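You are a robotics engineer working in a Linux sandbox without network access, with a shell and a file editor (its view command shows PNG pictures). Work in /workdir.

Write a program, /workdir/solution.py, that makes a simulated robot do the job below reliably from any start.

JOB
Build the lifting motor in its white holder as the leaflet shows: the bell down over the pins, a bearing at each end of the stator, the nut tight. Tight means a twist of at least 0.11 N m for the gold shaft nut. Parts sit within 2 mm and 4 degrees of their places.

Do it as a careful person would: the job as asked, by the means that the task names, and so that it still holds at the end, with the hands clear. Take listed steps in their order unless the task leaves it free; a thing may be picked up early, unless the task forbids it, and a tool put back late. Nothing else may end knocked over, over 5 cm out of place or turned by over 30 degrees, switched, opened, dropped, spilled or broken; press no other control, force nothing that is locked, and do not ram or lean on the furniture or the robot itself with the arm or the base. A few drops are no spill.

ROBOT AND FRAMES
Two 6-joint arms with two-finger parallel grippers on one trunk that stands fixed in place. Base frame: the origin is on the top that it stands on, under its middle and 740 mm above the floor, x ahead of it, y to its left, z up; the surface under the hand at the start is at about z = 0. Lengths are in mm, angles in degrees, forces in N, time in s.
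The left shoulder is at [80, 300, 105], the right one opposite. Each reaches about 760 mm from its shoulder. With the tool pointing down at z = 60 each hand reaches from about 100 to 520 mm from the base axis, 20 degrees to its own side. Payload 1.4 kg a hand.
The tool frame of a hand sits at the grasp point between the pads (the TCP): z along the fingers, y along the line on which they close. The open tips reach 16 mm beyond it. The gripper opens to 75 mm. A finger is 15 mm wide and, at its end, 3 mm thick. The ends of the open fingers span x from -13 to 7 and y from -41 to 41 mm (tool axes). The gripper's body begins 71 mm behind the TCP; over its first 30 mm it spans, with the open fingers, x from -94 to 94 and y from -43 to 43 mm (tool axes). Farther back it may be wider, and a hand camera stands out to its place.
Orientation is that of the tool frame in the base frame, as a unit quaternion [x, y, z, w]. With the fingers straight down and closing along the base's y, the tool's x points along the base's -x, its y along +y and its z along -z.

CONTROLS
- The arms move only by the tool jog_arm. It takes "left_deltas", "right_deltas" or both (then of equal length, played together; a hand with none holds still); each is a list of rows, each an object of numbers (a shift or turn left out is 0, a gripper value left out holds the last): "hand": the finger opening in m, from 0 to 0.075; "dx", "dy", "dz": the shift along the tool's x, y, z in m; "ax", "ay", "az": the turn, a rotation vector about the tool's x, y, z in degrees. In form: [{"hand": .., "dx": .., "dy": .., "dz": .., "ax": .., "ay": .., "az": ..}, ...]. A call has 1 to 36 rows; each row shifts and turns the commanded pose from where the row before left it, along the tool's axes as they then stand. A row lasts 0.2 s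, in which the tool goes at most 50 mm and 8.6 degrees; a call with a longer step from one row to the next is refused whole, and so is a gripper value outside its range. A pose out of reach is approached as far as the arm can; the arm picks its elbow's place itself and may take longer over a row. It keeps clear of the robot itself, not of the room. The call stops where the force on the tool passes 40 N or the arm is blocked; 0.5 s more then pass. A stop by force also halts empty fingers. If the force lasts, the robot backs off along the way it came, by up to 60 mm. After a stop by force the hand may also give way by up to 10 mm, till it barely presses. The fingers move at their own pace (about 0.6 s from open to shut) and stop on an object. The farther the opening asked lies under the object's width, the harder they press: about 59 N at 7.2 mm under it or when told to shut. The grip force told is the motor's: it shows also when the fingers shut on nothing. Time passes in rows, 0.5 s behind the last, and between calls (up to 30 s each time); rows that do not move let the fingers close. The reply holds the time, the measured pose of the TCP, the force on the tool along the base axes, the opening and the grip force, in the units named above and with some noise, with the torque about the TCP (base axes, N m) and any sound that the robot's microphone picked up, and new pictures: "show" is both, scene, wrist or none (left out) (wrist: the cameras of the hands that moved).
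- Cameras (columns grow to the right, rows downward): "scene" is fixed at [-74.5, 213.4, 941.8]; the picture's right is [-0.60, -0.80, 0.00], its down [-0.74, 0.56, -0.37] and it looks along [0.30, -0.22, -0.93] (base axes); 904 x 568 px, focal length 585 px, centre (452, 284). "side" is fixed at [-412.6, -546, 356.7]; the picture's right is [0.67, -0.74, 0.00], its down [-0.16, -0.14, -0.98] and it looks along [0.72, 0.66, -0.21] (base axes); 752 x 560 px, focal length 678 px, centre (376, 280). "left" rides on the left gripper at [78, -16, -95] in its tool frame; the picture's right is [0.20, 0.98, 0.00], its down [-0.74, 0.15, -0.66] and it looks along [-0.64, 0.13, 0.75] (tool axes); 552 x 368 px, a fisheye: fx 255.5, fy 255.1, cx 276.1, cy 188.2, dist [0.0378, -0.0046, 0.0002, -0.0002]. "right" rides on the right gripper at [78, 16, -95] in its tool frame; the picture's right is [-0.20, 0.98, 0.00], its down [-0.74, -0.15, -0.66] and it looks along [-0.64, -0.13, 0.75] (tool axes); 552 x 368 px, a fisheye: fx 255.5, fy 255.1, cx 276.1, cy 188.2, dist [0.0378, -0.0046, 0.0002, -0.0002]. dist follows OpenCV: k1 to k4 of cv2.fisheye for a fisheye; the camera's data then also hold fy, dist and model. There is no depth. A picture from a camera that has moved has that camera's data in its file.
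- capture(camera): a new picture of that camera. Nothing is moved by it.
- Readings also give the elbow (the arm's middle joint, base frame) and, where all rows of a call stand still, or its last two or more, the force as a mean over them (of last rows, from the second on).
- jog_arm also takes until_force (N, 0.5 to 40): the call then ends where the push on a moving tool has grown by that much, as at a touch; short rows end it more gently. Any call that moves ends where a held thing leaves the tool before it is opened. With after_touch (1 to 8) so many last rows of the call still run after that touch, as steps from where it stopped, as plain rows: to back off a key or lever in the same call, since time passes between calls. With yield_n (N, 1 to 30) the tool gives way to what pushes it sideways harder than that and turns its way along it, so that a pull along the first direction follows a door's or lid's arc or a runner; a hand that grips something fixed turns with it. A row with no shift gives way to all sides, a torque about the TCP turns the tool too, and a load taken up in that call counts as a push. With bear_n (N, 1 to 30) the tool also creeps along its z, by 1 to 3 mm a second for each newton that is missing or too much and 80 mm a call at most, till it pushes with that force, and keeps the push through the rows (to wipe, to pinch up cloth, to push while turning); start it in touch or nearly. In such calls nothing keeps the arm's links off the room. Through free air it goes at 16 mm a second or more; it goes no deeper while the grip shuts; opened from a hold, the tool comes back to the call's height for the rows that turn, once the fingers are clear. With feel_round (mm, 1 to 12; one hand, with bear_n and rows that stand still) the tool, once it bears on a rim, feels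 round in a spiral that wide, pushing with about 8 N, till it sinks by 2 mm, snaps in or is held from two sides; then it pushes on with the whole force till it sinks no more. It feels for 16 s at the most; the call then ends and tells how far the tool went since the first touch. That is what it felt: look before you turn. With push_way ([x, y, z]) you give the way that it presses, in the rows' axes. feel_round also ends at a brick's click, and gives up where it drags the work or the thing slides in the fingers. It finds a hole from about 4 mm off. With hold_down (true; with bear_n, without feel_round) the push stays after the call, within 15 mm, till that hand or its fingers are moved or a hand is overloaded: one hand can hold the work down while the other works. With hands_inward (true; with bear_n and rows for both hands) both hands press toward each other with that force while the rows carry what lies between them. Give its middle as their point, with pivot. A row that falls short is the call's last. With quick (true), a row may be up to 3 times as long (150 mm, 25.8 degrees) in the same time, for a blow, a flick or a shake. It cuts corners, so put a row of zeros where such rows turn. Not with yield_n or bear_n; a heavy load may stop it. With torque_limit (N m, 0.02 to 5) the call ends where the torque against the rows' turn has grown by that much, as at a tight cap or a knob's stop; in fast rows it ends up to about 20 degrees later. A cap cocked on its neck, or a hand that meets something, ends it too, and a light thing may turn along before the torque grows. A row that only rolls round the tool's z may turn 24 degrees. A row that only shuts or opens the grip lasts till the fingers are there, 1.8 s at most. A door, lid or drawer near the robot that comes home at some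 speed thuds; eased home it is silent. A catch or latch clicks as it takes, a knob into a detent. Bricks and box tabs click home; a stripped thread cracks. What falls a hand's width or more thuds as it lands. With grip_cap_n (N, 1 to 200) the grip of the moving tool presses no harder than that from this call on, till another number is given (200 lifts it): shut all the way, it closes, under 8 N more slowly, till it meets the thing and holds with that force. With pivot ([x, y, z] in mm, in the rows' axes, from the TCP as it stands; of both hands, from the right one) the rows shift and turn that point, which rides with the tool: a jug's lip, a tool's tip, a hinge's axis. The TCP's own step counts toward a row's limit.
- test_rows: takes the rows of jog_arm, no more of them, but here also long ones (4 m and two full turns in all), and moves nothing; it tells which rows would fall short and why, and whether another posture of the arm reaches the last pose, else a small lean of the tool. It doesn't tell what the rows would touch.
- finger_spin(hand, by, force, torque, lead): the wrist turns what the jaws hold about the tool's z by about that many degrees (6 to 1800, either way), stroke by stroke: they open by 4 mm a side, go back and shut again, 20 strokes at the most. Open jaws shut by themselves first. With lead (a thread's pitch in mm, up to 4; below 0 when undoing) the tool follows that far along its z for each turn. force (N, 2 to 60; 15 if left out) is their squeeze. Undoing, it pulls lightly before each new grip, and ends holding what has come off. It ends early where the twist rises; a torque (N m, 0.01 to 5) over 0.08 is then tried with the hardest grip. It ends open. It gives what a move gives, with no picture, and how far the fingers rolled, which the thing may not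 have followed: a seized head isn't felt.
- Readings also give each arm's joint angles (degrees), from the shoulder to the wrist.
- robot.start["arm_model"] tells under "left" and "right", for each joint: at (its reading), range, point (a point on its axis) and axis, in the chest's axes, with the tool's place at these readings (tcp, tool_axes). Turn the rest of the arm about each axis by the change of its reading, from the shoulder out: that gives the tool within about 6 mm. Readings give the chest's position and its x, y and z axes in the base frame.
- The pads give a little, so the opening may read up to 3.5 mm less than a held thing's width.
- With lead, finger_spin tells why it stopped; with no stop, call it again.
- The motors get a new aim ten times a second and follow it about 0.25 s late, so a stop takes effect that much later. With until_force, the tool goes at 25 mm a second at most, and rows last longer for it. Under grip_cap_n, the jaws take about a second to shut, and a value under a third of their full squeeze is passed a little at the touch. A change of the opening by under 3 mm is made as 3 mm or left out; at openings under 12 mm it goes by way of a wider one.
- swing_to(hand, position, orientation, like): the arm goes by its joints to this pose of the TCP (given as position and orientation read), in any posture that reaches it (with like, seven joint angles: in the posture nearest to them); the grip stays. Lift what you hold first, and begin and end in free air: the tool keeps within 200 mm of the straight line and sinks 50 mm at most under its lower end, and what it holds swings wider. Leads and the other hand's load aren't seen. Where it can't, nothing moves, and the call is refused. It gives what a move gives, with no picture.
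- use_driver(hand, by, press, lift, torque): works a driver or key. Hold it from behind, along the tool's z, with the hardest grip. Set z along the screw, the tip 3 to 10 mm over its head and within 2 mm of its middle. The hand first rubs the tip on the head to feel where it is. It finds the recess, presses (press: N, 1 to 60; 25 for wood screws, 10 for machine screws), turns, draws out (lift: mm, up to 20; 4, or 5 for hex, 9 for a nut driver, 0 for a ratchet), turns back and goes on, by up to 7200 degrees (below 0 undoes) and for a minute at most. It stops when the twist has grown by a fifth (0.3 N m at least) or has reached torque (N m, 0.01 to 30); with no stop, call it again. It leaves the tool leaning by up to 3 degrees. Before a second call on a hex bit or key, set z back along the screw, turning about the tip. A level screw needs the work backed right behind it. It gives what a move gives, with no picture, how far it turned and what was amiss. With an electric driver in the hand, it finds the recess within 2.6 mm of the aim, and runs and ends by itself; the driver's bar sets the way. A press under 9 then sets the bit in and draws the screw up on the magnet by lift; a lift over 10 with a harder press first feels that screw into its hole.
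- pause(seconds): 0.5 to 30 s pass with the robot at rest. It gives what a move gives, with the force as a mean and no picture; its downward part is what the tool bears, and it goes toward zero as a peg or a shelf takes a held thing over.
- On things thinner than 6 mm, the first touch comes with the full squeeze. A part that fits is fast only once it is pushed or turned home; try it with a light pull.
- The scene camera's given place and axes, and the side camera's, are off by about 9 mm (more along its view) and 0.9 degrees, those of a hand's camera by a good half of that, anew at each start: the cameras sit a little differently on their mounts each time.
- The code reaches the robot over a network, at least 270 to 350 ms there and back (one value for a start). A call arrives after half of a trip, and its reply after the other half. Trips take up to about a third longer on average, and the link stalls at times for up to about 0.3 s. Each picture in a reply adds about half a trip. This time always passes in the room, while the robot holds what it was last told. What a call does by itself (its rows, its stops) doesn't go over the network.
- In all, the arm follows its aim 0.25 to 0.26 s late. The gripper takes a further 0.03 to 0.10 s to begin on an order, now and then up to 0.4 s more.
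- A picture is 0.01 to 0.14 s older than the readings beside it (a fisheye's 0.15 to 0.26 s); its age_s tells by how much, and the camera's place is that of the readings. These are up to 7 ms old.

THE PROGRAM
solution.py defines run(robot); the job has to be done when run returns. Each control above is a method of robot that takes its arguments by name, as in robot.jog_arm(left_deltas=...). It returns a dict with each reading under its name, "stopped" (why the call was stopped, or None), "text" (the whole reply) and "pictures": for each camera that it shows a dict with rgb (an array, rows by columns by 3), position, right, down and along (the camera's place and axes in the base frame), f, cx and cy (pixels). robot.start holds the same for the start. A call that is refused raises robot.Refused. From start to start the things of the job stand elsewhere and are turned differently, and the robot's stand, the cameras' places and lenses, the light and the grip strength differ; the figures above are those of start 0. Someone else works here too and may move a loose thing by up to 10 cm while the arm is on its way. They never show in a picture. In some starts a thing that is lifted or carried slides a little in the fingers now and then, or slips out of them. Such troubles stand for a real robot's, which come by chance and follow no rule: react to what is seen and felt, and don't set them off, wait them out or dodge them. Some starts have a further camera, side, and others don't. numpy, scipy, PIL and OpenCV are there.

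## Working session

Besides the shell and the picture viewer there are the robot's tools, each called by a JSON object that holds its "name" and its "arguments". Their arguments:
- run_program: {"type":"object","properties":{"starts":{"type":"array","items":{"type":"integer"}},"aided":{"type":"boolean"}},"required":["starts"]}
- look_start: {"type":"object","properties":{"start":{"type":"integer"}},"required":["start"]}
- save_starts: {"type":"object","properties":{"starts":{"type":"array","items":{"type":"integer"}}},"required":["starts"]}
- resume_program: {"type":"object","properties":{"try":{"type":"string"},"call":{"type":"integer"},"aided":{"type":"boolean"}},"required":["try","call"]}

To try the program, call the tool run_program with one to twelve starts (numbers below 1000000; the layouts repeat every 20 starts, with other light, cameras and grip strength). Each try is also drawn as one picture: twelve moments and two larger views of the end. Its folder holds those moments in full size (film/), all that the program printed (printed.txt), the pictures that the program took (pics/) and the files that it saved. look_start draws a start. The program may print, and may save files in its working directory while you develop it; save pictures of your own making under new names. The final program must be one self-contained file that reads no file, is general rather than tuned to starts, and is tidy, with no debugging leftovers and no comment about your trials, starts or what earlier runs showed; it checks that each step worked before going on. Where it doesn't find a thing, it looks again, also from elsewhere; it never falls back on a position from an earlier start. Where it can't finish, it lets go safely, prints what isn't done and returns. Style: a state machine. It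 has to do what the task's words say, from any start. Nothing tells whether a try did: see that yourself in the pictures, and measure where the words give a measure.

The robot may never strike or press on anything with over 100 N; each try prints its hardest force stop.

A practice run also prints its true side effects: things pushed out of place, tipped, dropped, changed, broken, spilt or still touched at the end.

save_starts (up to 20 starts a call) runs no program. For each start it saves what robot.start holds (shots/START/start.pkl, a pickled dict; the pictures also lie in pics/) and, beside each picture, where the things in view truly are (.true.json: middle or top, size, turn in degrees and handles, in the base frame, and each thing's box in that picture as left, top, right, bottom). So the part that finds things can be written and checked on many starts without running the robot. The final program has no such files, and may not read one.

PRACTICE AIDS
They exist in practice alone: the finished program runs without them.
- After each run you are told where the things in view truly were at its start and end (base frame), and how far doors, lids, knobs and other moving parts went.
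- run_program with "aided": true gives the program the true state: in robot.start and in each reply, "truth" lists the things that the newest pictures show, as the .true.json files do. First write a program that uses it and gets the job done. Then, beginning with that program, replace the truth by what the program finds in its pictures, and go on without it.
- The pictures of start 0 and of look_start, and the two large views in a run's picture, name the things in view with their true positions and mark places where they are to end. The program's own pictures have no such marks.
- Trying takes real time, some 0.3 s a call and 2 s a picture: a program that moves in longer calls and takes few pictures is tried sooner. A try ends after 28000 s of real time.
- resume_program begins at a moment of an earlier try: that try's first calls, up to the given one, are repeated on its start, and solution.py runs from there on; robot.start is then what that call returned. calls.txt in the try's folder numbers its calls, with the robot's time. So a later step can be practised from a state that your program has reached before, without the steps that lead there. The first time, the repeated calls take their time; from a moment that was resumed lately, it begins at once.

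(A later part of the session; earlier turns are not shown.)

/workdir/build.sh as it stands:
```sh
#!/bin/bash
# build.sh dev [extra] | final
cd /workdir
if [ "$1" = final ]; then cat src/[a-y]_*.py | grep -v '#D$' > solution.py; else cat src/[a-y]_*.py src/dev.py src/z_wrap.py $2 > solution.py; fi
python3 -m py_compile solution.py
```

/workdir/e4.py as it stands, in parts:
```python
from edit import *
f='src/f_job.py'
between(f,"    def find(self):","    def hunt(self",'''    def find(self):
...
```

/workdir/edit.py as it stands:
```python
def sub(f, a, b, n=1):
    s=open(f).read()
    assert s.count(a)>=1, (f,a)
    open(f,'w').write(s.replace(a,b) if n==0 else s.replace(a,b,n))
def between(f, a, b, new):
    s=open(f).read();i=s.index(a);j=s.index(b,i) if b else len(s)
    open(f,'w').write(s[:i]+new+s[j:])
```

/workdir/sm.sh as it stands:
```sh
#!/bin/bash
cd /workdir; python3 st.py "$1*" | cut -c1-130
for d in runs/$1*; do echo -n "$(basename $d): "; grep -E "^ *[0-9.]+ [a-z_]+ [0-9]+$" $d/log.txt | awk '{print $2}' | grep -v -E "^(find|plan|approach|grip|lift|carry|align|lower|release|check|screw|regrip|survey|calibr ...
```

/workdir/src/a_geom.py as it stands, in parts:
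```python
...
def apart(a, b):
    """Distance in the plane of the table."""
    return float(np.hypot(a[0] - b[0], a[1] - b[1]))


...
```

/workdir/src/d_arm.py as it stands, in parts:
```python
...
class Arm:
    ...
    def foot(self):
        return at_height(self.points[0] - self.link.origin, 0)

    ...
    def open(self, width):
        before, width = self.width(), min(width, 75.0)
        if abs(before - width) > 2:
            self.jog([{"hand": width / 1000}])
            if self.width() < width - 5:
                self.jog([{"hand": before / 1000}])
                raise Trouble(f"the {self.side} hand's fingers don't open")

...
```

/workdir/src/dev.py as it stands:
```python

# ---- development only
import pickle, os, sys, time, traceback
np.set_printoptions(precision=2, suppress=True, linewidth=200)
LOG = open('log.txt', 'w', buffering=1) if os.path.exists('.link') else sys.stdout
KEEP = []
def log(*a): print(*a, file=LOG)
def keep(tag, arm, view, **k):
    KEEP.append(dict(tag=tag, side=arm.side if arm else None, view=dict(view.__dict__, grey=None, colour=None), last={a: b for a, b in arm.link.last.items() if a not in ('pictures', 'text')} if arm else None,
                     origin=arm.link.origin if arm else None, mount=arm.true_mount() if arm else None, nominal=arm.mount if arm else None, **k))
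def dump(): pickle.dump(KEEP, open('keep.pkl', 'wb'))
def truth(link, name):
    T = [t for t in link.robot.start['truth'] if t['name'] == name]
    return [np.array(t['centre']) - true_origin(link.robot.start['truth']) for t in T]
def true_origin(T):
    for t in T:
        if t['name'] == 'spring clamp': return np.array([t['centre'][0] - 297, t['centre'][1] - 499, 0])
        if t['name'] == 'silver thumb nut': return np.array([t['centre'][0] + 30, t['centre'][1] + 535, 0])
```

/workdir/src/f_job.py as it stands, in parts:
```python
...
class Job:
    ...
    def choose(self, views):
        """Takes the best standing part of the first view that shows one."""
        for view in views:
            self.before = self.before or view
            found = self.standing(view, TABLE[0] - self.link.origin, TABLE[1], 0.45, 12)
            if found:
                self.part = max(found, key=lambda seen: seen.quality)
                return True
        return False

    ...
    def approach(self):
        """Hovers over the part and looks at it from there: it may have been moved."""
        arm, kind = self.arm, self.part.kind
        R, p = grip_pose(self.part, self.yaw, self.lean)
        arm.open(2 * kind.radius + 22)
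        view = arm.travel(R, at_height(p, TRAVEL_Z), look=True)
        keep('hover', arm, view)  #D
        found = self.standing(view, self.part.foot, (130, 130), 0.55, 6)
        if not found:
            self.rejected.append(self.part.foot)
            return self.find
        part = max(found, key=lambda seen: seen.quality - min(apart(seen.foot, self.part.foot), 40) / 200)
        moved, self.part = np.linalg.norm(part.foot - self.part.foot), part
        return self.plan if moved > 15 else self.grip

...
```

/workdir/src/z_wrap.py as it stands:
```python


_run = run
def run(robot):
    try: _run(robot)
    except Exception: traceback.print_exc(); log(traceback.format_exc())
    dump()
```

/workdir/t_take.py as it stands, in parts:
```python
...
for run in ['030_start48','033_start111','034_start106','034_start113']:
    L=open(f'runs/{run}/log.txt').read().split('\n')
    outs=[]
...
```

View /workdir/pics/m.png

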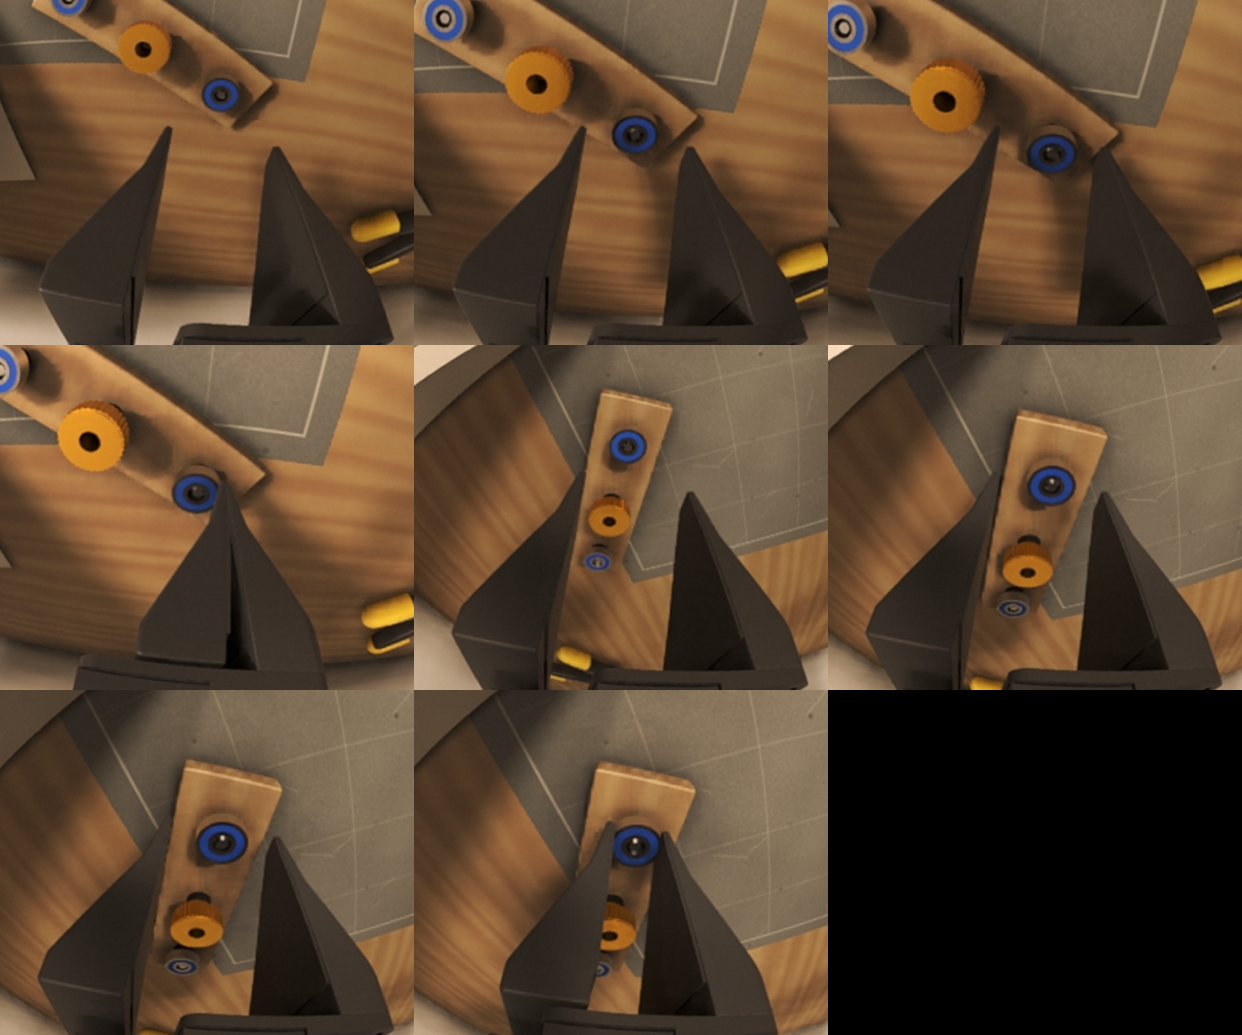

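```bash
cd /workdir; for f in runs/02[3-7]_*/log.txt runs/03[0-6]_*/log.txt; do awk -v f=$f '/   pre /{p=$0; if($NF=="False")u=1} /   gripped/{ if(u) print f, p, "|", $0; n++; u=0} ' $f; done | sed -E 's/runs\///; s/\/log.txt//; s/([0-9]\.[0-9]{2})[0-9]+/\1/g; s/ +/ /g' | cut -c1-190; cat runs/02[3-7]_*/log.txt runs/03[0-6]_*/log.txt | grep -c "   gripped"; grep -h TROUBLE runs/02[3-7]_*/log.txt runs/03[0134]_*/log.txt | sort | uniq -c | sort -rn
```

```text
036_start14 pre [191.7 273.72 19.93] 0.83 [-0.18 -0.66 -0.85] False | gripped [194.42 277.32 19.93] 0.21 0.0 [192.2 273.88 39.54]
451
     17 TROUBLE the stator slipped out of the fingers
      8 TROUBLE the fingers didn't shut on the fallen bearing
      6 TROUBLE the bell slipped out of the fingers
      2 TROUBLE the left hand's camera doesn't show its fingers and the mat
      1 TROUBLE the bell doesn't go down past 14 mm
      1 TROUBLE the bearing isn't on the holder's axis
```

```bash
cd /workdir; grep -l "camera doesn't show" runs/02[3-9]_*/log.txt runs/03*/log.txt; cat > /tmp/e.py <<'E'
exec(open('/workdir/edit.py').read())
f='src/f_job.py'
sub(f, '''        """Takes the best standing part of the first view that shows one."""''', '''        """Takes a standing part from the first view that shows one: a clear one, on a peg, near the holder."""''')
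sub(f, '''                self.part = max(found, key=lambda seen: seen.quality)
''', '''                self.part = max(found, key=lambda s: s.quality + s.foot[2] / 500 - apart(s.foot, self.axis) / 1000)
''')
sub(f, '''        keep('hover', arm, view)  #D
''', '''        keep('hover', arm, view)  #D
        if not view.locked and len(self.vain_yaws) < 2:     # another yaw may show the camera more of the mat
            self.vain_yaws.append(self.yaw)
            return self.plan
''')
E
python3 /tmp/e.py; ./build.sh dev; cat runs/03[0134]_*/log.txt | grep -B1 "   found" | grep -c "lock"; cat > /tmp/h.awk <<'E'
/ approach [0-9]+$/{a=1; l=""} a&&/lock /{l=$0} a&&/   found/{split(l,x," "); ok=(x[3]>40 && x[4]>0.55); n++; if(!ok){m++; print FILENAME, l}; a=0} END{print n, m}
E
awk -f /tmp/h.awk runs/03[0134]_*/log.txt
```

```text
runs/024_start32/log.txt
285
runs/030_start54/log.txt         lock True 37 0.90 5.0 1.2
280 1
```

```bash
cd /workdir; grep -v settle runs/024_start32/log.txt | head -40 | cut -c1-150; cat runs/024_start32/printed.txt
```

```text
   0.0 survey 0
   4.5 calibrate 3
TROUBLE the left hand's camera doesn't show its fingers and the mat
  39.2 recover 18
  39.2 calibrate 18
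TROUBLE the left hand's camera doesn't show its fingers and the mat
  68.5 recover 32
  68.5 calibrate 32
        lock False 232 0.96 1.4 0.3
        lock False 245 0.93 0.4 0.2
left [True, True, True, True, True] [ -0.18  -0.1    0.72   3.73   1.48   1.12 -12.67   5.4   -3.03  -0.28  -0.13   0.25   1.26  -5.26   5.42]
        lock False 246 0.87 0.7 0.5
        lock False 260 0.87 0.6 0.4
right [True, True, True, True, True] [  0.32  -0.25   0.18  -1.68   1.05  -0.34 -36.05   9.36  -1.19  -0.07   0.01   0.86   1.38   2.19   4.86]
 114.2 find 54
   found [(array([-75.1, 147. ,   0. ]), 0.97)]
 120.1 plan 57
   plan left lean 0 yaw 0.0 [0. 0. 8.]
 120.1 approach 59
        lock False 271 0.94 0.5 0.1
   found [(array([-75.2, 146.9,  -0. ]), 0.94)]
 127.0 grip 60
        lock False 225 0.91 0.1 0.1
   pre [-75.19 147.03  -0.02] 0.875 [ 0.52 -0.52  1.7 ] True
        lock False 198 0.95 0.3 0.1
   pre [-75.22 147.11  -0.  ] 0.84375 [ 0.37 -0.67  0.32] True
        lock False 185 0.87 0.5 0.2
   gripped [-75.84 146.87  -0.02] 0.81875 56.9 [-75.68 146.76  24.78]
     watch [-75.84 146.87  -0.02] [ 0.12 -0.18] still 0.00 0.82 slid [-0.1   0.02  0.16] 0.2 0.78 [ 0.57 -1.28  0.47] 56.9
 134.0 lift 66
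        lock False 194 0.89 0.3 0.2
     watch [-76.67 148.71   9.49] [ 0.3  -0.55] still 0.07 0.79 slid [-0.01  0.03  0.07] 0.2 0.81 [ 0.36  0.2  -2.4 ] 56.9
        lock False 214 0.90 0.4 0.2
     watch [-77.76 151.37  41.48] [ 0.29 -0.52] still 0.07 0.78 slid [-0.08  0.05  0.22] 0.2 0.72 [-0.15  0.27 -2.46] 56.9
 139.3 carry 68
        lock False 254 0.95 1.0 0.3
     watch [-0.67 -2.94 47.53] [-0.53  0.71] still 0.09 0.74 slid [-0.08  0.08  0.15] 0.4 0.68 [-2.05  4.21 -2.15] 56.9
 142.8 align 70
        lock False 240 0.94 0.9 0.3
     watch [ 0.95  1.93 22.78] [ 0.15 -0.47] still 0.14 0.72 slid [-0.02  0.11  0.08] 0.5 0.69 [-0.5  0.3 -0.5] 56.9
calibrate: the left hand's camera doesn't show its fingers and the mat
calibrate: the left hand's camera doesn't show its fingers and the mat
The nut takes a twist of 0.25 N m.
The motor is built and the nut is tight.
```

{"name": "run_program", "arguments": {"starts": [114,134,115,116,117,118,119,120,121,122,123,125]}}

```text
start 114: the program ran to its end; ended at 707 s after 395 calls; force stops 0; side effects: none; picture: runs/037_start114/film.png
truly, at the start (base frame, mm): red motor bell middle [206.0, 138.0, 24.0], turned -20.0 degrees; ball bearing middle [429.0, 263.0, 24.0], turned -122.0 degrees; wound stator middle [199.0, -169.0, 16.0], turned -14.0 degrees; ball bearing middle [376.0, 178.0, 24.0], turned -122.0 degrees; gold shaft nut middle [403.0, 220.0, 28.0], turned 58.0 degrees; bearing peg board middle [403.0, 220.0, 13.0], turned -122.0 degrees; green cell middle [284.0, -411.0, 41.0], turned 90.0 degrees; green cell middle [284.0, -457.0, 41.0], turned 90.0 degrees; wooden cell rack middle [284.0, -480.0, 15.0], turned -90.0 degrees; green cell middle [284.0, -503.0, 41.0],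 turned 90.0 degrees; leaflet middle [466.0, -113.0, 133.0], turned -82.0 degrees; spring clamp middle [531.0, 489.0, 13.0], turned 125.0 degrees; green cell middle [284.0, -549.0, 41.0], turned 90.0 degrees; silver thumb nut middle [204.0, -545.0, 8.0], turned 90.0 degrees; white pack shell middle [249.0, -680.0, 49.0], turned -90.0 degrees; leaflet middle [538.0, -680.0, 133.0], turned -90.0 degrees
truly, at the end (base frame, mm): red motor bell middle [234.0, -10.0, 32.0], turned -44.0 degrees; ball bearing middle [234.0, -10.0, 43.0], turned 163.0 degrees; wound stator middle [234.0, -10.0, 31.0], turned -17.0 degrees; ball bearing middle [234.0, -10.0, 19.0], turned 121.0 degrees; gold shaft nut middle [234.0, -10.0, 56.0], turned 49.0 degrees; green cell middle [284.0, -411.0, 41.0], turned 90.0 degrees; green cell middle [284.0, -457.0, 41.0], turned 90.0 degrees; green cell middle [284.0, -503.0, 41.0], turned 90.0 degrees; wooden cell rack middle [284.0, -480.0, 15.0], turned -90.0 degrees; silver thumb nut middle [204.0, -545.0, 8.0], turned 90.0 degrees; white pack shell middle [249.0, -680.0, 49.0], turned -90.0 degrees; bearing peg board middle [403.0, 220.0, 13.0], turned -122.0 degrees; spring clamp middle [531.0, 489.0, 13.0], turned 125.0 degrees; leaflet middle [466.0, -113.0, 133.0], turned -82.0 degrees; leaflet middle [538.0, -680.0, 133.0], turned -90.0 degrees
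The nut takes a twist of 0.27 N m.
The motor is built and the nut is tight.

start 134: the program ran to its end; ended at 695 s after 395 calls; force stops 0; side effects: none; picture: runs/037_start134/film.png
truly, at the start (base frame, mm): red motor bell middle [206.0, 138.0, 24.0], turned -20.0 degrees; ball bearing middle [429.0, 263.0, 24.0], turned -122.0 degrees; wound stator middle [199.0, -169.0, 16.0], turned -14.0 degrees; ball bearing middle [376.0, 178.0, 24.0], turned -122.0 degrees; gold shaft nut middle [403.0, 220.0, 28.0], turned 58.0 degrees; bearing peg board middle [403.0, 220.0, 13.0], turned -122.0 degrees; green cell middle [284.0, -411.0, 41.0], turned 90.0 degrees; green cell middle [284.0, -457.0, 41.0], turned 90.0 degrees; wooden cell rack middle [284.0, -480.0, 15.0], turned -90.0 degrees; green cell middle [284.0, -503.0, 41.0], turned 90.0 degrees; leaflet middle [466.0, -113.0, 133.0], turned -82.0 degrees; spring clamp middle [531.0, 489.0, 13.0], turned 125.0 degrees; green cell middle [284.0, -549.0, 41.0], turned 90.0 degrees; silver thumb nut middle [204.0, -545.0, 8.0], turned 90.0 degrees; white pack shell middle [249.0, -680.0, 49.0], turned -90.0 degrees; leaflet middle [538.0, -680.0, 133.0], turned -90.0 degrees
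truly, at the end (base frame, mm): red motor bell middle [234.0, -10.0, 32.0], turned -44.0 degrees; ball bearing middle [234.0, -10.0, 43.0], turned 166.0 degrees; wound stator middle [234.0, -11.0, 31.0], turned -37.0 degrees; ball bearing middle [234.0, -10.0, 19.0], turned 118.0 degrees; gold shaft nut middle [234.0, -10.0, 56.0], turned 26.0 degrees; green cell middle [284.0, -411.0, 41.0], turned 90.0 degrees; green cell middle [284.0, -457.0, 41.0], turned 90.0 degrees; green cell middle [284.0, -503.0, 41.0], turned 90.0 degrees; wooden cell rack middle [284.0, -480.0, 15.0], turned -90.0 degrees; green cell middle [284.0, -549.0, 41.0], turned 90.0 degrees; silver thumb nut middle [204.0, -545.0, 8.0], turned 90.0 degrees; bearing peg board middle [403.0, 220.0, 13.0], turned -122.0 degrees; white pack shell middle [249.0, -680.0, 49.0], turned -90.0 degrees; spring clamp middle [531.0, 489.0, 13.0], turned 125.0 degrees; leaflet middle [466.0, -113.0, 133.0], turned -82.0 degrees; leaflet middle [538.0, -680.0, 133.0], turned -90.0 degrees
The nut takes a twist of 0.25 N m.
The motor is built and the nut is tight.

start 115: the program ran to its end; ended at 730 s after 391 calls; force stops 0; side effects: none; picture: runs/037_start115/film.png
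truly, at the start (base frame, mm): red motor bell middle [94.0, 69.0, 24.0], turned 40.0 degrees; ball bearing middle [311.0, 198.0, 24.0], turned -78.0 degrees; wound stator middle [238.0, -139.0, 16.0], turned -123.0 degrees; ball bearing middle [332.0, 100.0, 24.0], turned -78.0 degrees; gold shaft nut middle [321.0, 149.0, 28.0], turned 102.0 degrees; green cell middle [284.0, -361.0, 41.0], turned 90.0 degrees; green cell middle [284.0, -407.0, 41.0], turned 90.0 degrees; bearing peg board middle [321.0, 149.0, 13.0], turned -78.0 degrees; wooden cell rack middle [284.0, -430.0, 15.0], turned -90.0 degrees; green cell middle [284.0, -453.0, 41.0], turned 90.0 degrees; green cell middle [284.0, -499.0, 41.0], turned 90.0 degrees; spring clamp middle [531.0, 539.0, 13.0], turned 125.0 degrees; silver thumb nut middle [204.0, -495.0, 8.0], turned 90.0 degrees; leaflet middle [559.0, 3.0, 133.0], turned -88.0 degrees; leaflet middle [538.0, -630.0, 133.0], turned -90.0 degrees; white pack shell middle [249.0, -630.0, 49.0], turned -90.0 degrees
truly, at the end (base frame, mm): red motor bell middle [234.0, 40.0, 32.0], turned 16.0 degrees; ball bearing middle [234.0, 40.0, 19.0], turned -130.0 degrees; wound stator middle [234.0, 41.0, 31.0], turned -160.0 degrees; ball bearing middle [234.0, 40.0, 43.0], turned -104.0 degrees; gold shaft nut middle [234.0, 40.0, 56.0], turned 115.0 degrees; green cell middle [284.0, -361.0, 41.0], turned 90.0 degrees; green cell middle [284.0, -407.0, 41.0], turned 90.0 degrees; green cell middle [284.0, -453.0, 41.0], turned 90.0 degrees; wooden cell rack middle [284.0, -430.0, 15.0], turned -90.0 degrees; green cell middle [284.0, -499.0, 41.0], turned 90.0 degrees; silver thumb nut middle [204.0, -495.0, 8.0], turned 90.0 degrees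; white pack shell middle [249.0, -630.0, 49.0], turned -90.0 degrees; bearing peg board middle [321.0, 149.0, 13.0], turned -78.0 degrees; spring clamp middle [531.0, 539.0, 13.0], turned 125.0 degrees; leaflet middle [538.0, -630.0, 133.0], turned -90.0 degrees
The nut takes a twist of 0.28 N m.
The motor is built and the nut is tight.

start 116: the program ran to its end; ended at 716 s after 373 calls; force stops 0; side effects: none; picture: runs/037_start116/film.png
truly, at the start (base frame, mm): red motor bell middle [116.0, -3.0, 24.0], turned -12.0 degrees; ball bearing middle [389.0, 192.0, 24.0], turned -87.0 degrees; wound stator middle [78.0, -85.0, 16.0], turned -170.0 degrees; ball bearing middle [395.0, 92.0, 24.0], turned -87.0 degrees; gold shaft nut middle [392.0, 142.0, 28.0], turned 93.0 degrees; green cell middle [284.0, -411.0, 41.0], turned 90.0 degrees; bearing peg board middle [392.0, 142.0, 13.0], turned -87.0 degrees; green cell middle [284.0, -457.0, 41.0], turned 90.0 degrees; leaflet middle [565.0, -128.0, 133.0], turned -86.0 degrees; wooden cell rack middle [284.0, -480.0, 15.0], turned -90.0 degrees; green cell middle [284.0, -503.0, 41.0], turned 90.0 degrees; spring clamp middle [531.0, 489.0, 13.0], turned 125.0 degrees; green cell middle [284.0, -549.0, 41.0], turned 90.0 degrees; silver thumb nut middle [204.0, -545.0, 8.0], turned 90.0 degrees; leaflet middle [538.0, -680.0, 133.0], turned -90.0 degrees; white pack shell middle [249.0, -680.0, 49.0], turned -90.0 degrees
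truly, at the end (base frame, mm): red motor bell middle [234.0, -10.0, 32.0], turned -44.0 degrees; ball bearing middle [234.0, -10.0, 43.0], turned -152.0 degrees; wound stator middle [235.0, -10.0, 31.0], turned -152.0 degrees; ball bearing middle [234.0, -10.0, 19.0], turned -32.0 degrees; gold shaft nut middle [234.0, -10.0, 56.0], turned 38.0 degrees; green cell middle [284.0, -411.0, 41.0], turned 90.0 degrees; green cell middle [284.0, -457.0, 41.0], turned 90.0 degrees; green cell middle [284.0, -503.0, 41.0], turned 90.0 degrees; wooden cell rack middle [284.0, -480.0, 15.0], turned -90.0 degrees; silver thumb nut middle [204.0, -545.0, 8.0], turned 90.0 degrees; white pack shell middle [249.0, -680.0, 49.0], turned -90.0 degrees; spring clamp middle [531.0, 489.0, 13.0], turned 125.0 degrees; bearing peg board middle [392.0, 142.0, 13.0], turned -86.0 degrees; leaflet middle [538.0, -680.0, 133.0], turned -90.0 degrees; leaflet middle [565.0, -128.0, 133.0], turned -86.0 degrees
The nut takes a twist of 0.24 N m.
The motor is built and the nut is tight.

start 117: the program ran to its end; ended at 694 s after 366 calls; force stops 0; side effects: none; picture: runs/037_start117/film.png
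truly, at the start (base frame, mm): red motor bell middle [125.0, 53.0, 24.0], turned 148.0 degrees; ball bearing middle [370.0, 83.0, 24.0], turned -110.0 degrees; wound stator middle [77.0, -141.0, 16.0], turned 128.0 degrees; ball bearing middle [336.0, -11.0, 24.0], turned -110.0 degrees; gold shaft nut middle [353.0, 36.0, 28.0], turned 70.0 degrees; spring clamp middle [531.0, 389.0, 13.0], turned 125.0 degrees; leaflet middle [581.0, -129.0, 133.0], turned -91.0 degrees; green cell middle [284.0, -511.0, 41.0], turned 90.0 degrees; bearing peg board middle [353.0, 36.0, 13.0], turned -110.0 degrees; green cell middle [284.0, -557.0, 41.0], turned 90.0 degrees; wooden cell rack middle [284.0, -580.0, 15.0], turned -90.0 degrees; green cell middle [284.0, -603.0, 41.0], turned 90.0 degrees; green cell middle [284.0, -649.0, 41.0], turned 90.0 degrees; silver thumb nut middle [204.0, -645.0, 8.0], turned 90.0 degrees
truly, at the end (base frame, mm): red motor bell middle [234.0, -110.0, 32.0], turned 76.0 degrees; ball bearing middle [234.0, -110.0, 43.0], turned -79.0 degrees; wound stator middle [234.0, -110.0, 31.0], turned 155.0 degrees; ball bearing middle [234.0, -110.0, 19.0], turned -123.0 degrees; gold shaft nut middle [234.0, -110.0, 56.0], turned 33.0 degrees; green cell middle [284.0, -511.0, 41.0], turned 90.0 degrees; green cell middle [284.0, -557.0, 41.0], turned 90.0 degrees; green cell middle [284.0, -603.0, 41.0], turned 90.0 degrees; wooden cell rack middle [284.0, -580.0, 15.0], turned -90.0 degrees; green cell middle [284.0, -649.0, 41.0], turned 90.0 degrees; silver thumb nut middle [204.0, -645.0, 8.0], turned 90.0 degrees; spring clamp middle [531.0, 389.0, 13.0], turned 125.0 degrees; bearing peg board middle [353.0, 36.0, 13.0], turned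 -110.0 degrees; white pack shell middle [249.0, -780.0, 49.0], turned -90.0 degrees
The nut takes a twist of 0.26 N m.
The motor is built and the nut is tight.

start 118: the program ran to its end; ended at 721 s after 413 calls; force stops 0; side effects: none; picture: runs/037_start118/film.png
truly, at the start (base frame, mm): red motor bell middle [258.0, 139.0, 24.0], turned -83.0 degrees; ball bearing middle [313.0, 318.0, 24.0], turned -110.0 degrees; wound stator middle [122.0, -105.0, 16.0], turned -3.0 degrees; ball bearing middle [279.0, 224.0, 24.0], turned -110.0 degrees; gold shaft nut middle [296.0, 271.0, 28.0], turned 70.0 degrees; bearing peg board middle [296.0, 271.0, 13.0], turned -110.0 degrees; green cell middle [334.0, -411.0, 41.0], turned 90.0 degrees; leaflet middle [500.0, -145.0, 133.0], turned -83.0 degrees; green cell middle [334.0, -457.0, 41.0], turned 90.0 degrees; wooden cell rack middle [334.0, -480.0, 15.0], turned -90.0 degrees; green cell middle [334.0, -503.0, 41.0], turned 90.0 degrees; green cell middle [334.0, -549.0, 41.0], turned 90.0 degrees; spring clamp middle [581.0, 489.0, 13.0], turned 125.0 degrees; silver thumb nut middle [254.0, -545.0, 8.0], turned 90.0 degrees; white pack shell middle [299.0, -680.0, 49.0], turned -90.0 degrees; leaflet middle [588.0, -680.0, 133.0], turned -90.0 degrees
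truly, at the end (base frame, mm): red motor bell middle [284.0, -10.0, 32.0], turned -104.0 degrees; ball bearing middle [284.0, -10.0, 43.0], turned 170.0 degrees; wound stator middle [284.0, -9.0, 31.0], turned -41.0 degrees; ball bearing middle [284.0, -10.0, 19.0], turned -160.0 degrees; gold shaft nut middle [284.0, -10.0, 56.0], turned 63.0 degrees; green cell middle [334.0, -411.0, 41.0], turned 90.0 degrees; green cell middle [334.0, -457.0, 41.0], turned 90.0 degrees; green cell middle [334.0, -503.0, 41.0], turned 90.0 degrees; wooden cell rack middle [334.0, -480.0, 15.0], turned -90.0 degrees; bearing peg board middle [295.0, 271.0, 13.0], turned -110.0 degrees; silver thumb nut middle [254.0, -545.0, 8.0], turned 90.0 degrees; green cell middle [334.0, -549.0, 41.0], turned 90.0 degrees; white pack shell middle [299.0, -680.0, 49.0], turned -90.0 degrees; leaflet middle [500.0, -145.0, 133.0], turned -83.0 degrees
The nut takes a twist of 0.36 N m.
The motor is built and the nut is tight.

start 119: the program ran to its end; ended at 977 s after 518 calls; force stops 0; side effects: none; picture: runs/037_start119/film.png
truly, at the start (base frame, mm): red motor bell middle [222.0, 96.0, 24.0], turned 135.0 degrees; ball bearing middle [346.0, 260.0, 24.0], turned -105.0 degrees; wound stator middle [142.0, -184.0, 16.0], turned -125.0 degrees; ball bearing middle [320.0, 164.0, 24.0], turned -105.0 degrees; gold shaft nut middle [333.0, 212.0, 28.0], turned 75.0 degrees; bearing peg board middle [333.0, 212.0, 13.0], turned -105.0 degrees; green cell middle [334.0, -411.0, 41.0], turned 90.0 degrees; green cell middle [334.0, -457.0, 41.0], turned 90.0 degrees; wooden cell rack middle [334.0, -480.0, 15.0], turned -90.0 degrees; green cell middle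 [334.0, -503.0, 41.0], turned 90.0 degrees; green cell middle [334.0, -549.0, 41.0], turned 90.0 degrees; spring clamp middle [581.0, 489.0, 13.0], turned 125.0 degrees; silver thumb nut middle [254.0, -545.0, 8.0], turned 90.0 degrees; leaflet middle [550.0, 22.0, 133.0], turned -100.0 degrees; white pack shell middle [299.0, -680.0, 49.0], turned -90.0 degrees; leaflet middle [588.0, -680.0, 133.0], turned -90.0 degrees
truly, at the end (base frame, mm): red motor bell middle [284.0, -10.0, 32.0], turned 136.0 degrees; ball bearing middle [284.0, -10.0, 43.0], turned -164.0 degrees; wound stator middle [284.0, -9.0, 31.0], turned -132.0 degrees; ball bearing middle [284.0, -10.0, 19.0], turned -146.0 degrees; gold shaft nut middle [284.0, -10.0, 56.0], turned 80.0 degrees; green cell middle [334.0, -411.0, 41.0], turned 90.0 degrees; green cell middle [334.0, -457.0, 41.0], turned 90.0 degrees; green cell middle [334.0, -503.0, 41.0], turned 90.0 degrees; wooden cell rack middle [334.0, -480.0, 15.0], turned -90.0 degrees; silver thumb nut middle [254.0, -545.0, 8.0], turned 90.0 degrees; green cell middle [334.0, -549.0, 41.0], turned 90.0 degrees; bearing peg board middle [333.0, 212.0, 13.0], turned -105.0 degrees; white pack shell middle [299.0, -680.0, 49.0], turned -90.0 degrees; spring clamp middle [581.0, 489.0, 13.0], turned 125.0 degrees
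lift: the stator slipped out of the fingers
The nut takes a twist of 0.24 N m.
The motor is built and the nut is tight.

start 120: the program ran to its end; ended at 710 s after 389 calls; force stops 0; side effects: none; picture: runs/037_start120/film.png
truly, at the start (base frame, mm): red motor bell middle [126.0, 89.0, 24.0], turned 170.0 degrees; ball bearing middle [300.0, 207.0, 24.0], turned -81.0 degrees; wound stator middle [239.0, -194.0, 16.0], turned 83.0 degrees; ball bearing middle [317.0, 108.0, 24.0], turned -81.0 degrees; gold shaft nut middle [308.0, 158.0, 28.0], turned 99.0 degrees; leaflet middle [531.0, -169.0, 133.0], turned -105.0 degrees; bearing peg board middle [308.0, 158.0, 13.0], turned -81.0 degrees; spring clamp middle [531.0, 439.0, 13.0], turned 125.0 degrees; green cell middle [284.0, -461.0, 41.0], turned 90.0 degrees; green cell middle [284.0, -507.0, 41.0], turned 90.0 degrees; wooden cell rack middle [284.0, -530.0, 15.0], turned -90.0 degrees; green cell middle [284.0, -553.0, 41.0], turned 90.0 degrees; green cell middle [284.0, -599.0, 41.0], turned 90.0 degrees; silver thumb nut middle [204.0, -595.0, 8.0], turned 90.0 degrees
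truly, at the end (base frame, mm): red motor bell middle [234.0, -60.0, 32.0], turned 136.0 degrees; ball bearing middle [234.0, -60.0, 43.0], turned -158.0 degrees; wound stator middle [234.0, -60.0, 31.0], turned 93.0 degrees; ball bearing middle [234.0, -60.0, 19.0], turned -142.0 degrees; gold shaft nut middle [234.0, -60.0, 56.0], turned 107.0 degrees; green cell middle [284.0, -461.0, 41.0], turned 90.0 degrees; green cell middle [284.0, -507.0, 41.0], turned 90.0 degrees; green cell middle [284.0, -553.0, 41.0], turned 90.0 degrees; wooden cell rack middle [284.0, -530.0, 15.0], turned -90.0 degrees; silver thumb nut middle [204.0, -595.0, 8.0], turned 90.0 degrees; green cell middle [284.0, -599.0, 41.0], turned 90.0 degrees; bearing peg board middle [308.0, 158.0, 13.0], turned -81.0 degrees; spring clamp middle [531.0, 439.0, 13.0], turned 125.0 degrees; leaflet middle [531.0, -169.0, 133.0], turned -105.0 degrees
The nut takes a twist of 0.38 N m.
The motor is built and the nut is tight.

start 121: the program ran to its end; ended at 727 s after 400 calls; force stops 0; side effects: none; picture: runs/037_start121/film.png
truly, at the start (base frame, mm): red motor bell middle [93.0, 73.0, 24.0], turned -113.0 degrees; ball bearing middle [190.0, 231.0, 24.0], turned -98.0 degrees; wound stator middle [208.0, -164.0, 16.0], turned 92.0 degrees; ball bearing middle [177.0, 132.0, 24.0], turned -98.0 degrees; gold shaft nut middle [184.0, 182.0, 28.0], turned 82.0 degrees; green cell middle [234.0, -461.0, 41.0], turned 90.0 degrees; green cell middle [234.0, -507.0, 41.0], turned 90.0 degrees; green cell middle [234.0, -553.0, 41.0], turned 90.0 degrees; wooden cell rack middle [234.0, -530.0, 15.0], turned -90.0 degrees; green cell middle [234.0, -599.0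, 41.0], turned 90.0 degrees; silver thumb nut middle [154.0, -595.0, 8.0], turned 90.0 degrees; spring clamp middle [481.0, 439.0, 13.0], turned 125.0 degrees; bearing peg board middle [184.0, 182.0, 13.0], turned -98.0 degrees; leaflet middle [354.0, -211.0, 133.0], turned -92.0 degrees; white pack shell middle [199.0, -730.0, 49.0], turned -90.0 degrees; leaflet middle [488.0, -730.0, 133.0], turned -90.0 degrees
truly, at the end (base frame, mm): red motor bell middle [184.0, -60.0, 32.0], turned -164.0 degrees; ball bearing middle [184.0, -60.0, 43.0], turned -92.0 degrees; wound stator middle [184.0, -60.0, 31.0], turned 19.0 degrees; ball bearing middle [184.0, -60.0, 19.0], turned -146.0 degrees; gold shaft nut middle [184.0, -60.0, 56.0], turned 111.0 degrees; green cell middle [234.0, -461.0, 41.0], turned 90.0 degrees; green cell middle [234.0, -507.0, 41.0], turned 90.0 degrees; green cell middle [234.0, -553.0, 41.0], turned 90.0 degrees; wooden cell rack middle [234.0, -530.0, 15.0], turned -90.0 degrees; green cell middle [234.0, -599.0, 41.0], turned 90.0 degrees; silver thumb nut middle [154.0, -595.0, 8.0], turned 90.0 degrees; bearing peg board middle [184.0, 182.0, 13.0], turned -98.0 degrees; leaflet middle [354.0, -211.0, 133.0], turned -92.0 degrees; spring clamp middle [481.0, 439.0, 13.0], turned 125.0 degrees; white pack shell middle [199.0, -730.0, 49.0], turned -90.0 degrees; leaflet middle [488.0, -730.0, 133.0], turned -90.0 degrees
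The nut takes a twist of 0.36 N m.
The motor is built and the nut is tight.

start 122: the program ran to its end; ended at 713 s after 367 calls; force stops 0; side effects: none; picture: runs/037_start122/film.png
truly, at the start (base frame, mm): red motor bell middle [179.0, 102.0, 24.0], turned -45.0 degrees; ball bearing middle [373.0, 274.0, 24.0], turned -80.0 degrees; wound stator middle [344.0, -200.0, 16.0], turned 129.0 degrees; ball bearing middle [390.0, 175.0, 24.0], turned -80.0 degrees; gold shaft nut middle [382.0, 224.0, 28.0], turned 100.0 degrees; bearing peg board middle [382.0, 224.0, 13.0], turned -80.0 degrees; green cell middle [334.0, -411.0, 41.0], turned 90.0 degrees; green cell middle [334.0, -457.0, 41.0], turned 90.0 degrees; wooden cell rack middle [334.0, -480.0, 15.0], turned -90.0 degrees; green cell middle [334.0, -503.0, 41.0], turned 90.0 degrees; green cell middle [334.0, -549.0, 41.0], turned 90.0 degrees; spring clamp middle [581.0, 489.0, 13.0], turned 125.0 degrees; silver thumb nut middle [254.0, -545.0, 8.0], turned 90.0 degrees; leaflet middle [605.0, 62.0, 133.0], turned -84.0 degrees; white pack shell middle [299.0, -680.0, 49.0], turned -90.0 degrees; leaflet middle [588.0, -680.0, 133.0], turned -90.0 degrees
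truly, at the end (base frame, mm): red motor bell middle [284.0, -10.0, 32.0], turned -44.0 degrees; ball bearing middle [284.0, -10.0, 43.0], turned -152.0 degrees; wound stator middle [284.0, -10.0, 31.0], turned 144.0 degrees; ball bearing middle [284.0, -10.0, 19.0], turned -129.0 degrees; gold shaft nut middle [284.0, -10.0, 56.0], turned 99.0 degrees; green cell middle [334.0, -411.0, 41.0], turned 90.0 degrees; green cell middle [334.0, -457.0, 41.0], turned 90.0 degrees; green cell middle [334.0, -503.0, 41.0], turned 90.0 degrees; wooden cell rack middle [334.0, -480.0, 15.0], turned -90.0 degrees; silver thumb nut middle [254.0, -545.0, 8.0], turned 90.0 degrees; green cell middle [334.0, -549.0, 41.0], turned 90.0 degrees; bearing peg board middle [382.0, 224.0, 13.0], turned -80.0 degrees; white pack shell middle [299.0, -680.0, 49.0], turned -90.0 degrees; spring clamp middle [581.0, 489.0, 13.0], turned 125.0 degrees
The nut takes a twist of 0.25 N m.
The motor is built and the nut is tight.

start 123: the program ran to its end; ended at 777 s after 441 calls; force stops 0; side effects: none; picture: runs/037_start123/film.png
truly, at the start (base frame, mm): red motor bell middle [118.0, -67.0, 24.0], turned 41.0 degrees; ball bearing middle [114.0, 119.0, 24.0], turned -57.0 degrees; wound stator middle [287.0, -134.0, 16.0], turned -45.0 degrees; ball bearing middle [169.0, 35.0, 24.0], turned -57.0 degrees; gold shaft nut middle [141.0, 77.0, 28.0], turned 123.0 degrees; leaflet middle [514.0, -238.0, 133.0], turned -95.0 degrees; spring clamp middle [481.0, 339.0, 13.0], turned 125.0 degrees; green cell middle [234.0, -561.0, 41.0], turned 90.0 degrees; bearing peg board middle [141.0, 77.0, 13.0], turned -57.0 degrees; green cell middle [234.0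, -607.0, 41.0], turned 90.0 degrees; wooden cell rack middle [234.0, -630.0, 15.0], turned -90.0 degrees; green cell middle [234.0, -653.0, 41.0], turned 90.0 degrees; green cell middle [234.0, -699.0, 41.0], turned 90.0 degrees
truly, at the end (base frame, mm): red motor bell middle [184.0, -160.0, 32.0], turned 16.0 degrees; ball bearing middle [184.0, -160.0, 43.0], turned -169.0 degrees; wound stator middle [184.0, -160.0, 31.0], turned -84.0 degrees; ball bearing middle [184.0, -160.0, 19.0], turned -135.0 degrees; gold shaft nut middle [184.0, -160.0, 56.0], turned 126.0 degrees; green cell middle [234.0, -561.0, 41.0], turned 90.0 degrees; green cell middle [234.0, -607.0, 41.0], turned 90.0 degrees; wooden cell rack middle [234.0, -630.0, 15.0], turned -90.0 degrees; green cell middle [234.0, -653.0, 41.0], turned 90.0 degrees; spring clamp middle [481.0, 339.0, 13.0], turned 125.0 degrees; green cell middle [234.0, -699.0, 41.0], turned 90.0 degrees; bearing peg board middle [141.0, 76.0, 13.0], turned -57.0 degrees; silver thumb nut middle [154.0, -695.0, 8.0], turned 90.0 degrees; leaflet middle [514.0, -238.0, 133.0], turned -95.0 degrees; white pack shell middle [199.0, -830.0, 49.0], turned -90.0 degrees
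lift: the bell slipped out of the fingers
The nut takes a twist of 0.37 N m.
The motor is built and the nut is tight.

start 125: the program ran to its end; ended at 721 s after 384 calls; force stops 0; side effects: none; picture: runs/037_start125/film.png
truly, at the start (base frame, mm): red motor bell middle [230.0, 127.0, 24.0], turned 174.0 degrees; ball bearing middle [248.0, 305.0, 24.0], turned -62.0 degrees; wound stator middle [68.0, -86.0, 16.0], turned -150.0 degrees; ball bearing middle [295.0, 216.0, 24.0], turned -62.0 degrees; gold shaft nut middle [272.0, 261.0, 28.0], turned 118.0 degrees; green cell middle [234.0, -411.0, 41.0], turned 90.0 degrees; bearing peg board middle [272.0, 261.0, 13.0], turned -62.0 degrees; leaflet middle [414.0, -141.0, 133.0], turned -79.0 degrees; green cell middle [234.0, -457.0, 41.0], turned 90.0 degrees; wooden cell rack middle [234.0, -480.0, 15.0], turned -90.0 degrees; green cell middle [234.0, -503.0, 41.0], turned 90.0 degrees; spring clamp middle [481.0, 489.0, 13.0], turned 125.0 degrees; green cell middle [234.0, -549.0, 41.0], turned 90.0 degrees; silver thumb nut middle [154.0, -545.0, 8.0], turned 90.0 degrees; white pack shell middle [199.0, -680.0, 49.0], turned -90.0 degrees; leaflet middle [488.0, -680.0, 133.0], turned -90.0 degrees
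truly, at the end (base frame, mm): red motor bell middle [184.0, -10.0, 32.0], turned 136.0 degrees; ball bearing middle [184.0, -10.0, 43.0], turned -140.0 degrees; wound stator middle [184.0, -10.0, 31.0], turned -105.0 degrees; ball bearing middle [184.0, -10.0, 19.0], turned -129.0 degrees; gold shaft nut middle [184.0, -10.0, 56.0], turned 62.0 degrees; green cell middle [234.0, -411.0, 41.0], turned 90.0 degrees; green cell middle [234.0, -457.0, 41.0], turned 90.0 degrees; green cell middle [234.0, -503.0, 41.0], turned 90.0 degrees; wooden cell rack middle [234.0, -480.0, 15.0], turned -90.0 degrees; green cell middle [234.0, -549.0, 41.0], turned 90.0 degrees; silver thumb nut middle [154.0, -545.0, 8.0], turned 90.0 degrees; bearing peg board middle [271.0, 261.0, 13.0], turned -62.0 degrees; white pack shell middle [199.0, -680.0, 49.0], turned -90.0 degrees; spring clamp middle [481.0, 489.0, 13.0], turned 125.0 degrees; leaflet middle [414.0, -141.0, 133.0], turned -79.0 degrees; leaflet middle [488.0, -680.0, 133.0], turned -90.0 degrees
The nut takes a twist of 0.39 N m.
The motor is built and the nut is tight.
```

```bash
cd /workdir; ./sm.sh 037; cat > t_aud.py <<'E'
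import pickle,glob,re,numpy as np
K=pickle.load(open('runs/037_start119/keep.pkl','rb'))
print(K[-1]['last'].keys())
rel={}
for d in sorted(glob.glob('runs/03[47]_*')):
    L=open(d+'/log.txt').read().split('\n');k=0;z=None;out=[];F=0
    for l in L:
        m=re.match(r'\s+watch \[\s*(\S+)\s+(\S+)\s+([-\d.]+)\s*\]',l)
        if m: z=float(m.group(3))
        if re.match(r'\s*[\d.]+ (release) \d+$',l): out.append(z)
        m=re.search(r'\[\s*([-\d.]+)\s+([-\d.]+)\s+([-\d.]+)\s*\]( [\d.]+)?$',l)
        if m and ('watch' in l or 'settle' in l or 'sink' in l): F=max(F,np.linalg.norm([float(m.group(i)) for i in (1,2,3)]))
    print(d[5:],out,'maxF %.1f'%F)
E
python3 t_aud.py
```

```text
SLID 037_start119 stator lift still 0.82 0.16 slid [0.29 0.06 7.13] -0.2 0.81 [ 0.32 -0.78 -3.14] 42
bell 12 drift [0.9 1.9 2.1] max stuck [9 2 1]
b1 12 drift [0.6 1.5 2.3] max stuck [9 1 1 0 1]
     037_start125 4.0 first [-0.08, -1.34, 58.3] at [0.52, 0.17, 50.99, -0.28, 0.37]
stator 12 drift [0.3 1.1 1.5] max stuck [12]
b2 12 drift [0.6 0.9 1.5] max stuck [10  2]
nut 12 drift [0.5 1.1 1.2] max stuck [4 8]
037_start114: 0.86/-0.5 0.82/0.9 0.86/0.8 0.90/-0.3 0.73/0.3 searchlocks 0
037_start115: press_home 0.83/-0.8 0.92/1.2 0.83/1.3 1.00/4.4 0.92/-0.2 0.59/1.0 searchlocks 0
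037_start116: press_home 0.90/-0.7 0.87/0.5 0.81/0.3 0.95/3.5 0.90/-1.2 0.62/-1.1 searchlocks 0
037_start117: 0.88/-0.7 0.90/0.7 0.85/0.7 0.87/-1.0 0.59/-0.3 searchlocks 0
037_start118: press_home 0.84/-0.4 0.84/0.8 0.87/0.0 0.95/3.9 0.89/0.2 0.73/0.7 searchlocks 0
037_start119: recover hunt pick_up set_down hunt pick_up set_down 0.84/-0.8 0.87/0.4 0.81/-1.0 0.87/-0.3 0.62/0.6 searchlocks 0
037_start120: press_home 0.85/-0.6 0.92/0.8 0.92/0.9 1.00/4.0 0.92/0.1 0.61/-0.3 searchlocks 0
037_start121: 0.88/-0.6 0.84/0.4 0.84/0.0 0.90/-0.5 0.71/-0.6 searchlocks 0
037_start122: press_home 0.87/-1.2 0.85/0.5 0.91/0.5 0.89/3.5 0.90/-1.0 0.64/-0.4 searchlocks 0
037_start123: recover press_home 0.74/0.0 0.87/0.3 0.90/0.2 0.89/4.0 0.85/-0.3 0.57/0.0 searchlocks 0
037_start125: 0.82/-1.8 0.85/0.5 0.85/0.4 0.92/-0.8 0.68/-1.0 searchlocks 0
037_start134: 0.86/0.1 0.85/0.5 0.86/0.9 0.90/0.0 0.50/-0.6 searchlocks 0
dict_keys(['stopped', 'clock', 'left_position', 'left_orientation', 'left_ft_force', 'left_mean force', 'left_ft_torque', 'left_gripper_width', 'left_grip_force', 'left_joint angles', 'left_elbow', 'right_position', 'right_orientation', 'right_ft_force', 'right_mean force', 'right_ft_torque', 'right_gripper_width', 'right_grip_force', 'right_joint angles', 'right_elbow', "left joints allow a turn about the tool's z of", 'chest position', 'chest axes'])
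034_start104 [7.88, 18.2, 15.35, 46.14] maxF 9.7
034_start106 [8.51, 17.76, 15.47, 48.11] maxF 11.6
034_start107 [8.65, 14.62, 15.3, 45.85] maxF 9.8
034_start108 [7.87, 14.4, 15.33, 46.73] maxF 10.3
034_start109 [7.9, 19.74, 15.34, 45.58] maxF 10.9
034_start111 [8.07, 18.79, 15.59, 45.22] maxF 10.8
034_start113 [8.21, 15.56, 15.7, 45.13] maxF 7.4
034_start131 [8.69, 14.14, 15.5, 45.34] maxF 11.6
037_start114 [7.99, 18.55, 15.46, 43.63] maxF 8.4
037_start115 [7.95, 15.26, 15.67, 45.96] maxF 8.9
037_start116 [8.54, 19.14, 15.38, 45.72] maxF 6.8
037_start117 [7.98, 15.24, 15.44, 43.85] maxF 9.0
037_start118 [8.06, 14.36, 14.79, 46.05] maxF 9.5
037_start119 [8.06, 14.82, 15.26, 44.76] maxF 8.2
037_start120 [7.81, 15.02, 15.72, 45.22] maxF 9.2
037_start121 [7.96, 14.9, 15.81, 44.45] maxF 9.3
037_start122 [8.06, 18.4, 15.48, 45.63] maxF 9.2
037_start123 [8.14, 15.58, 15.51, 44.34] maxF 9.7
037_start125 [8.2, 17.81, 15.71, 44.7] maxF 7.3
037_start134 [8.08, 16.83, 15.85, 44.91] maxF 8.4
```

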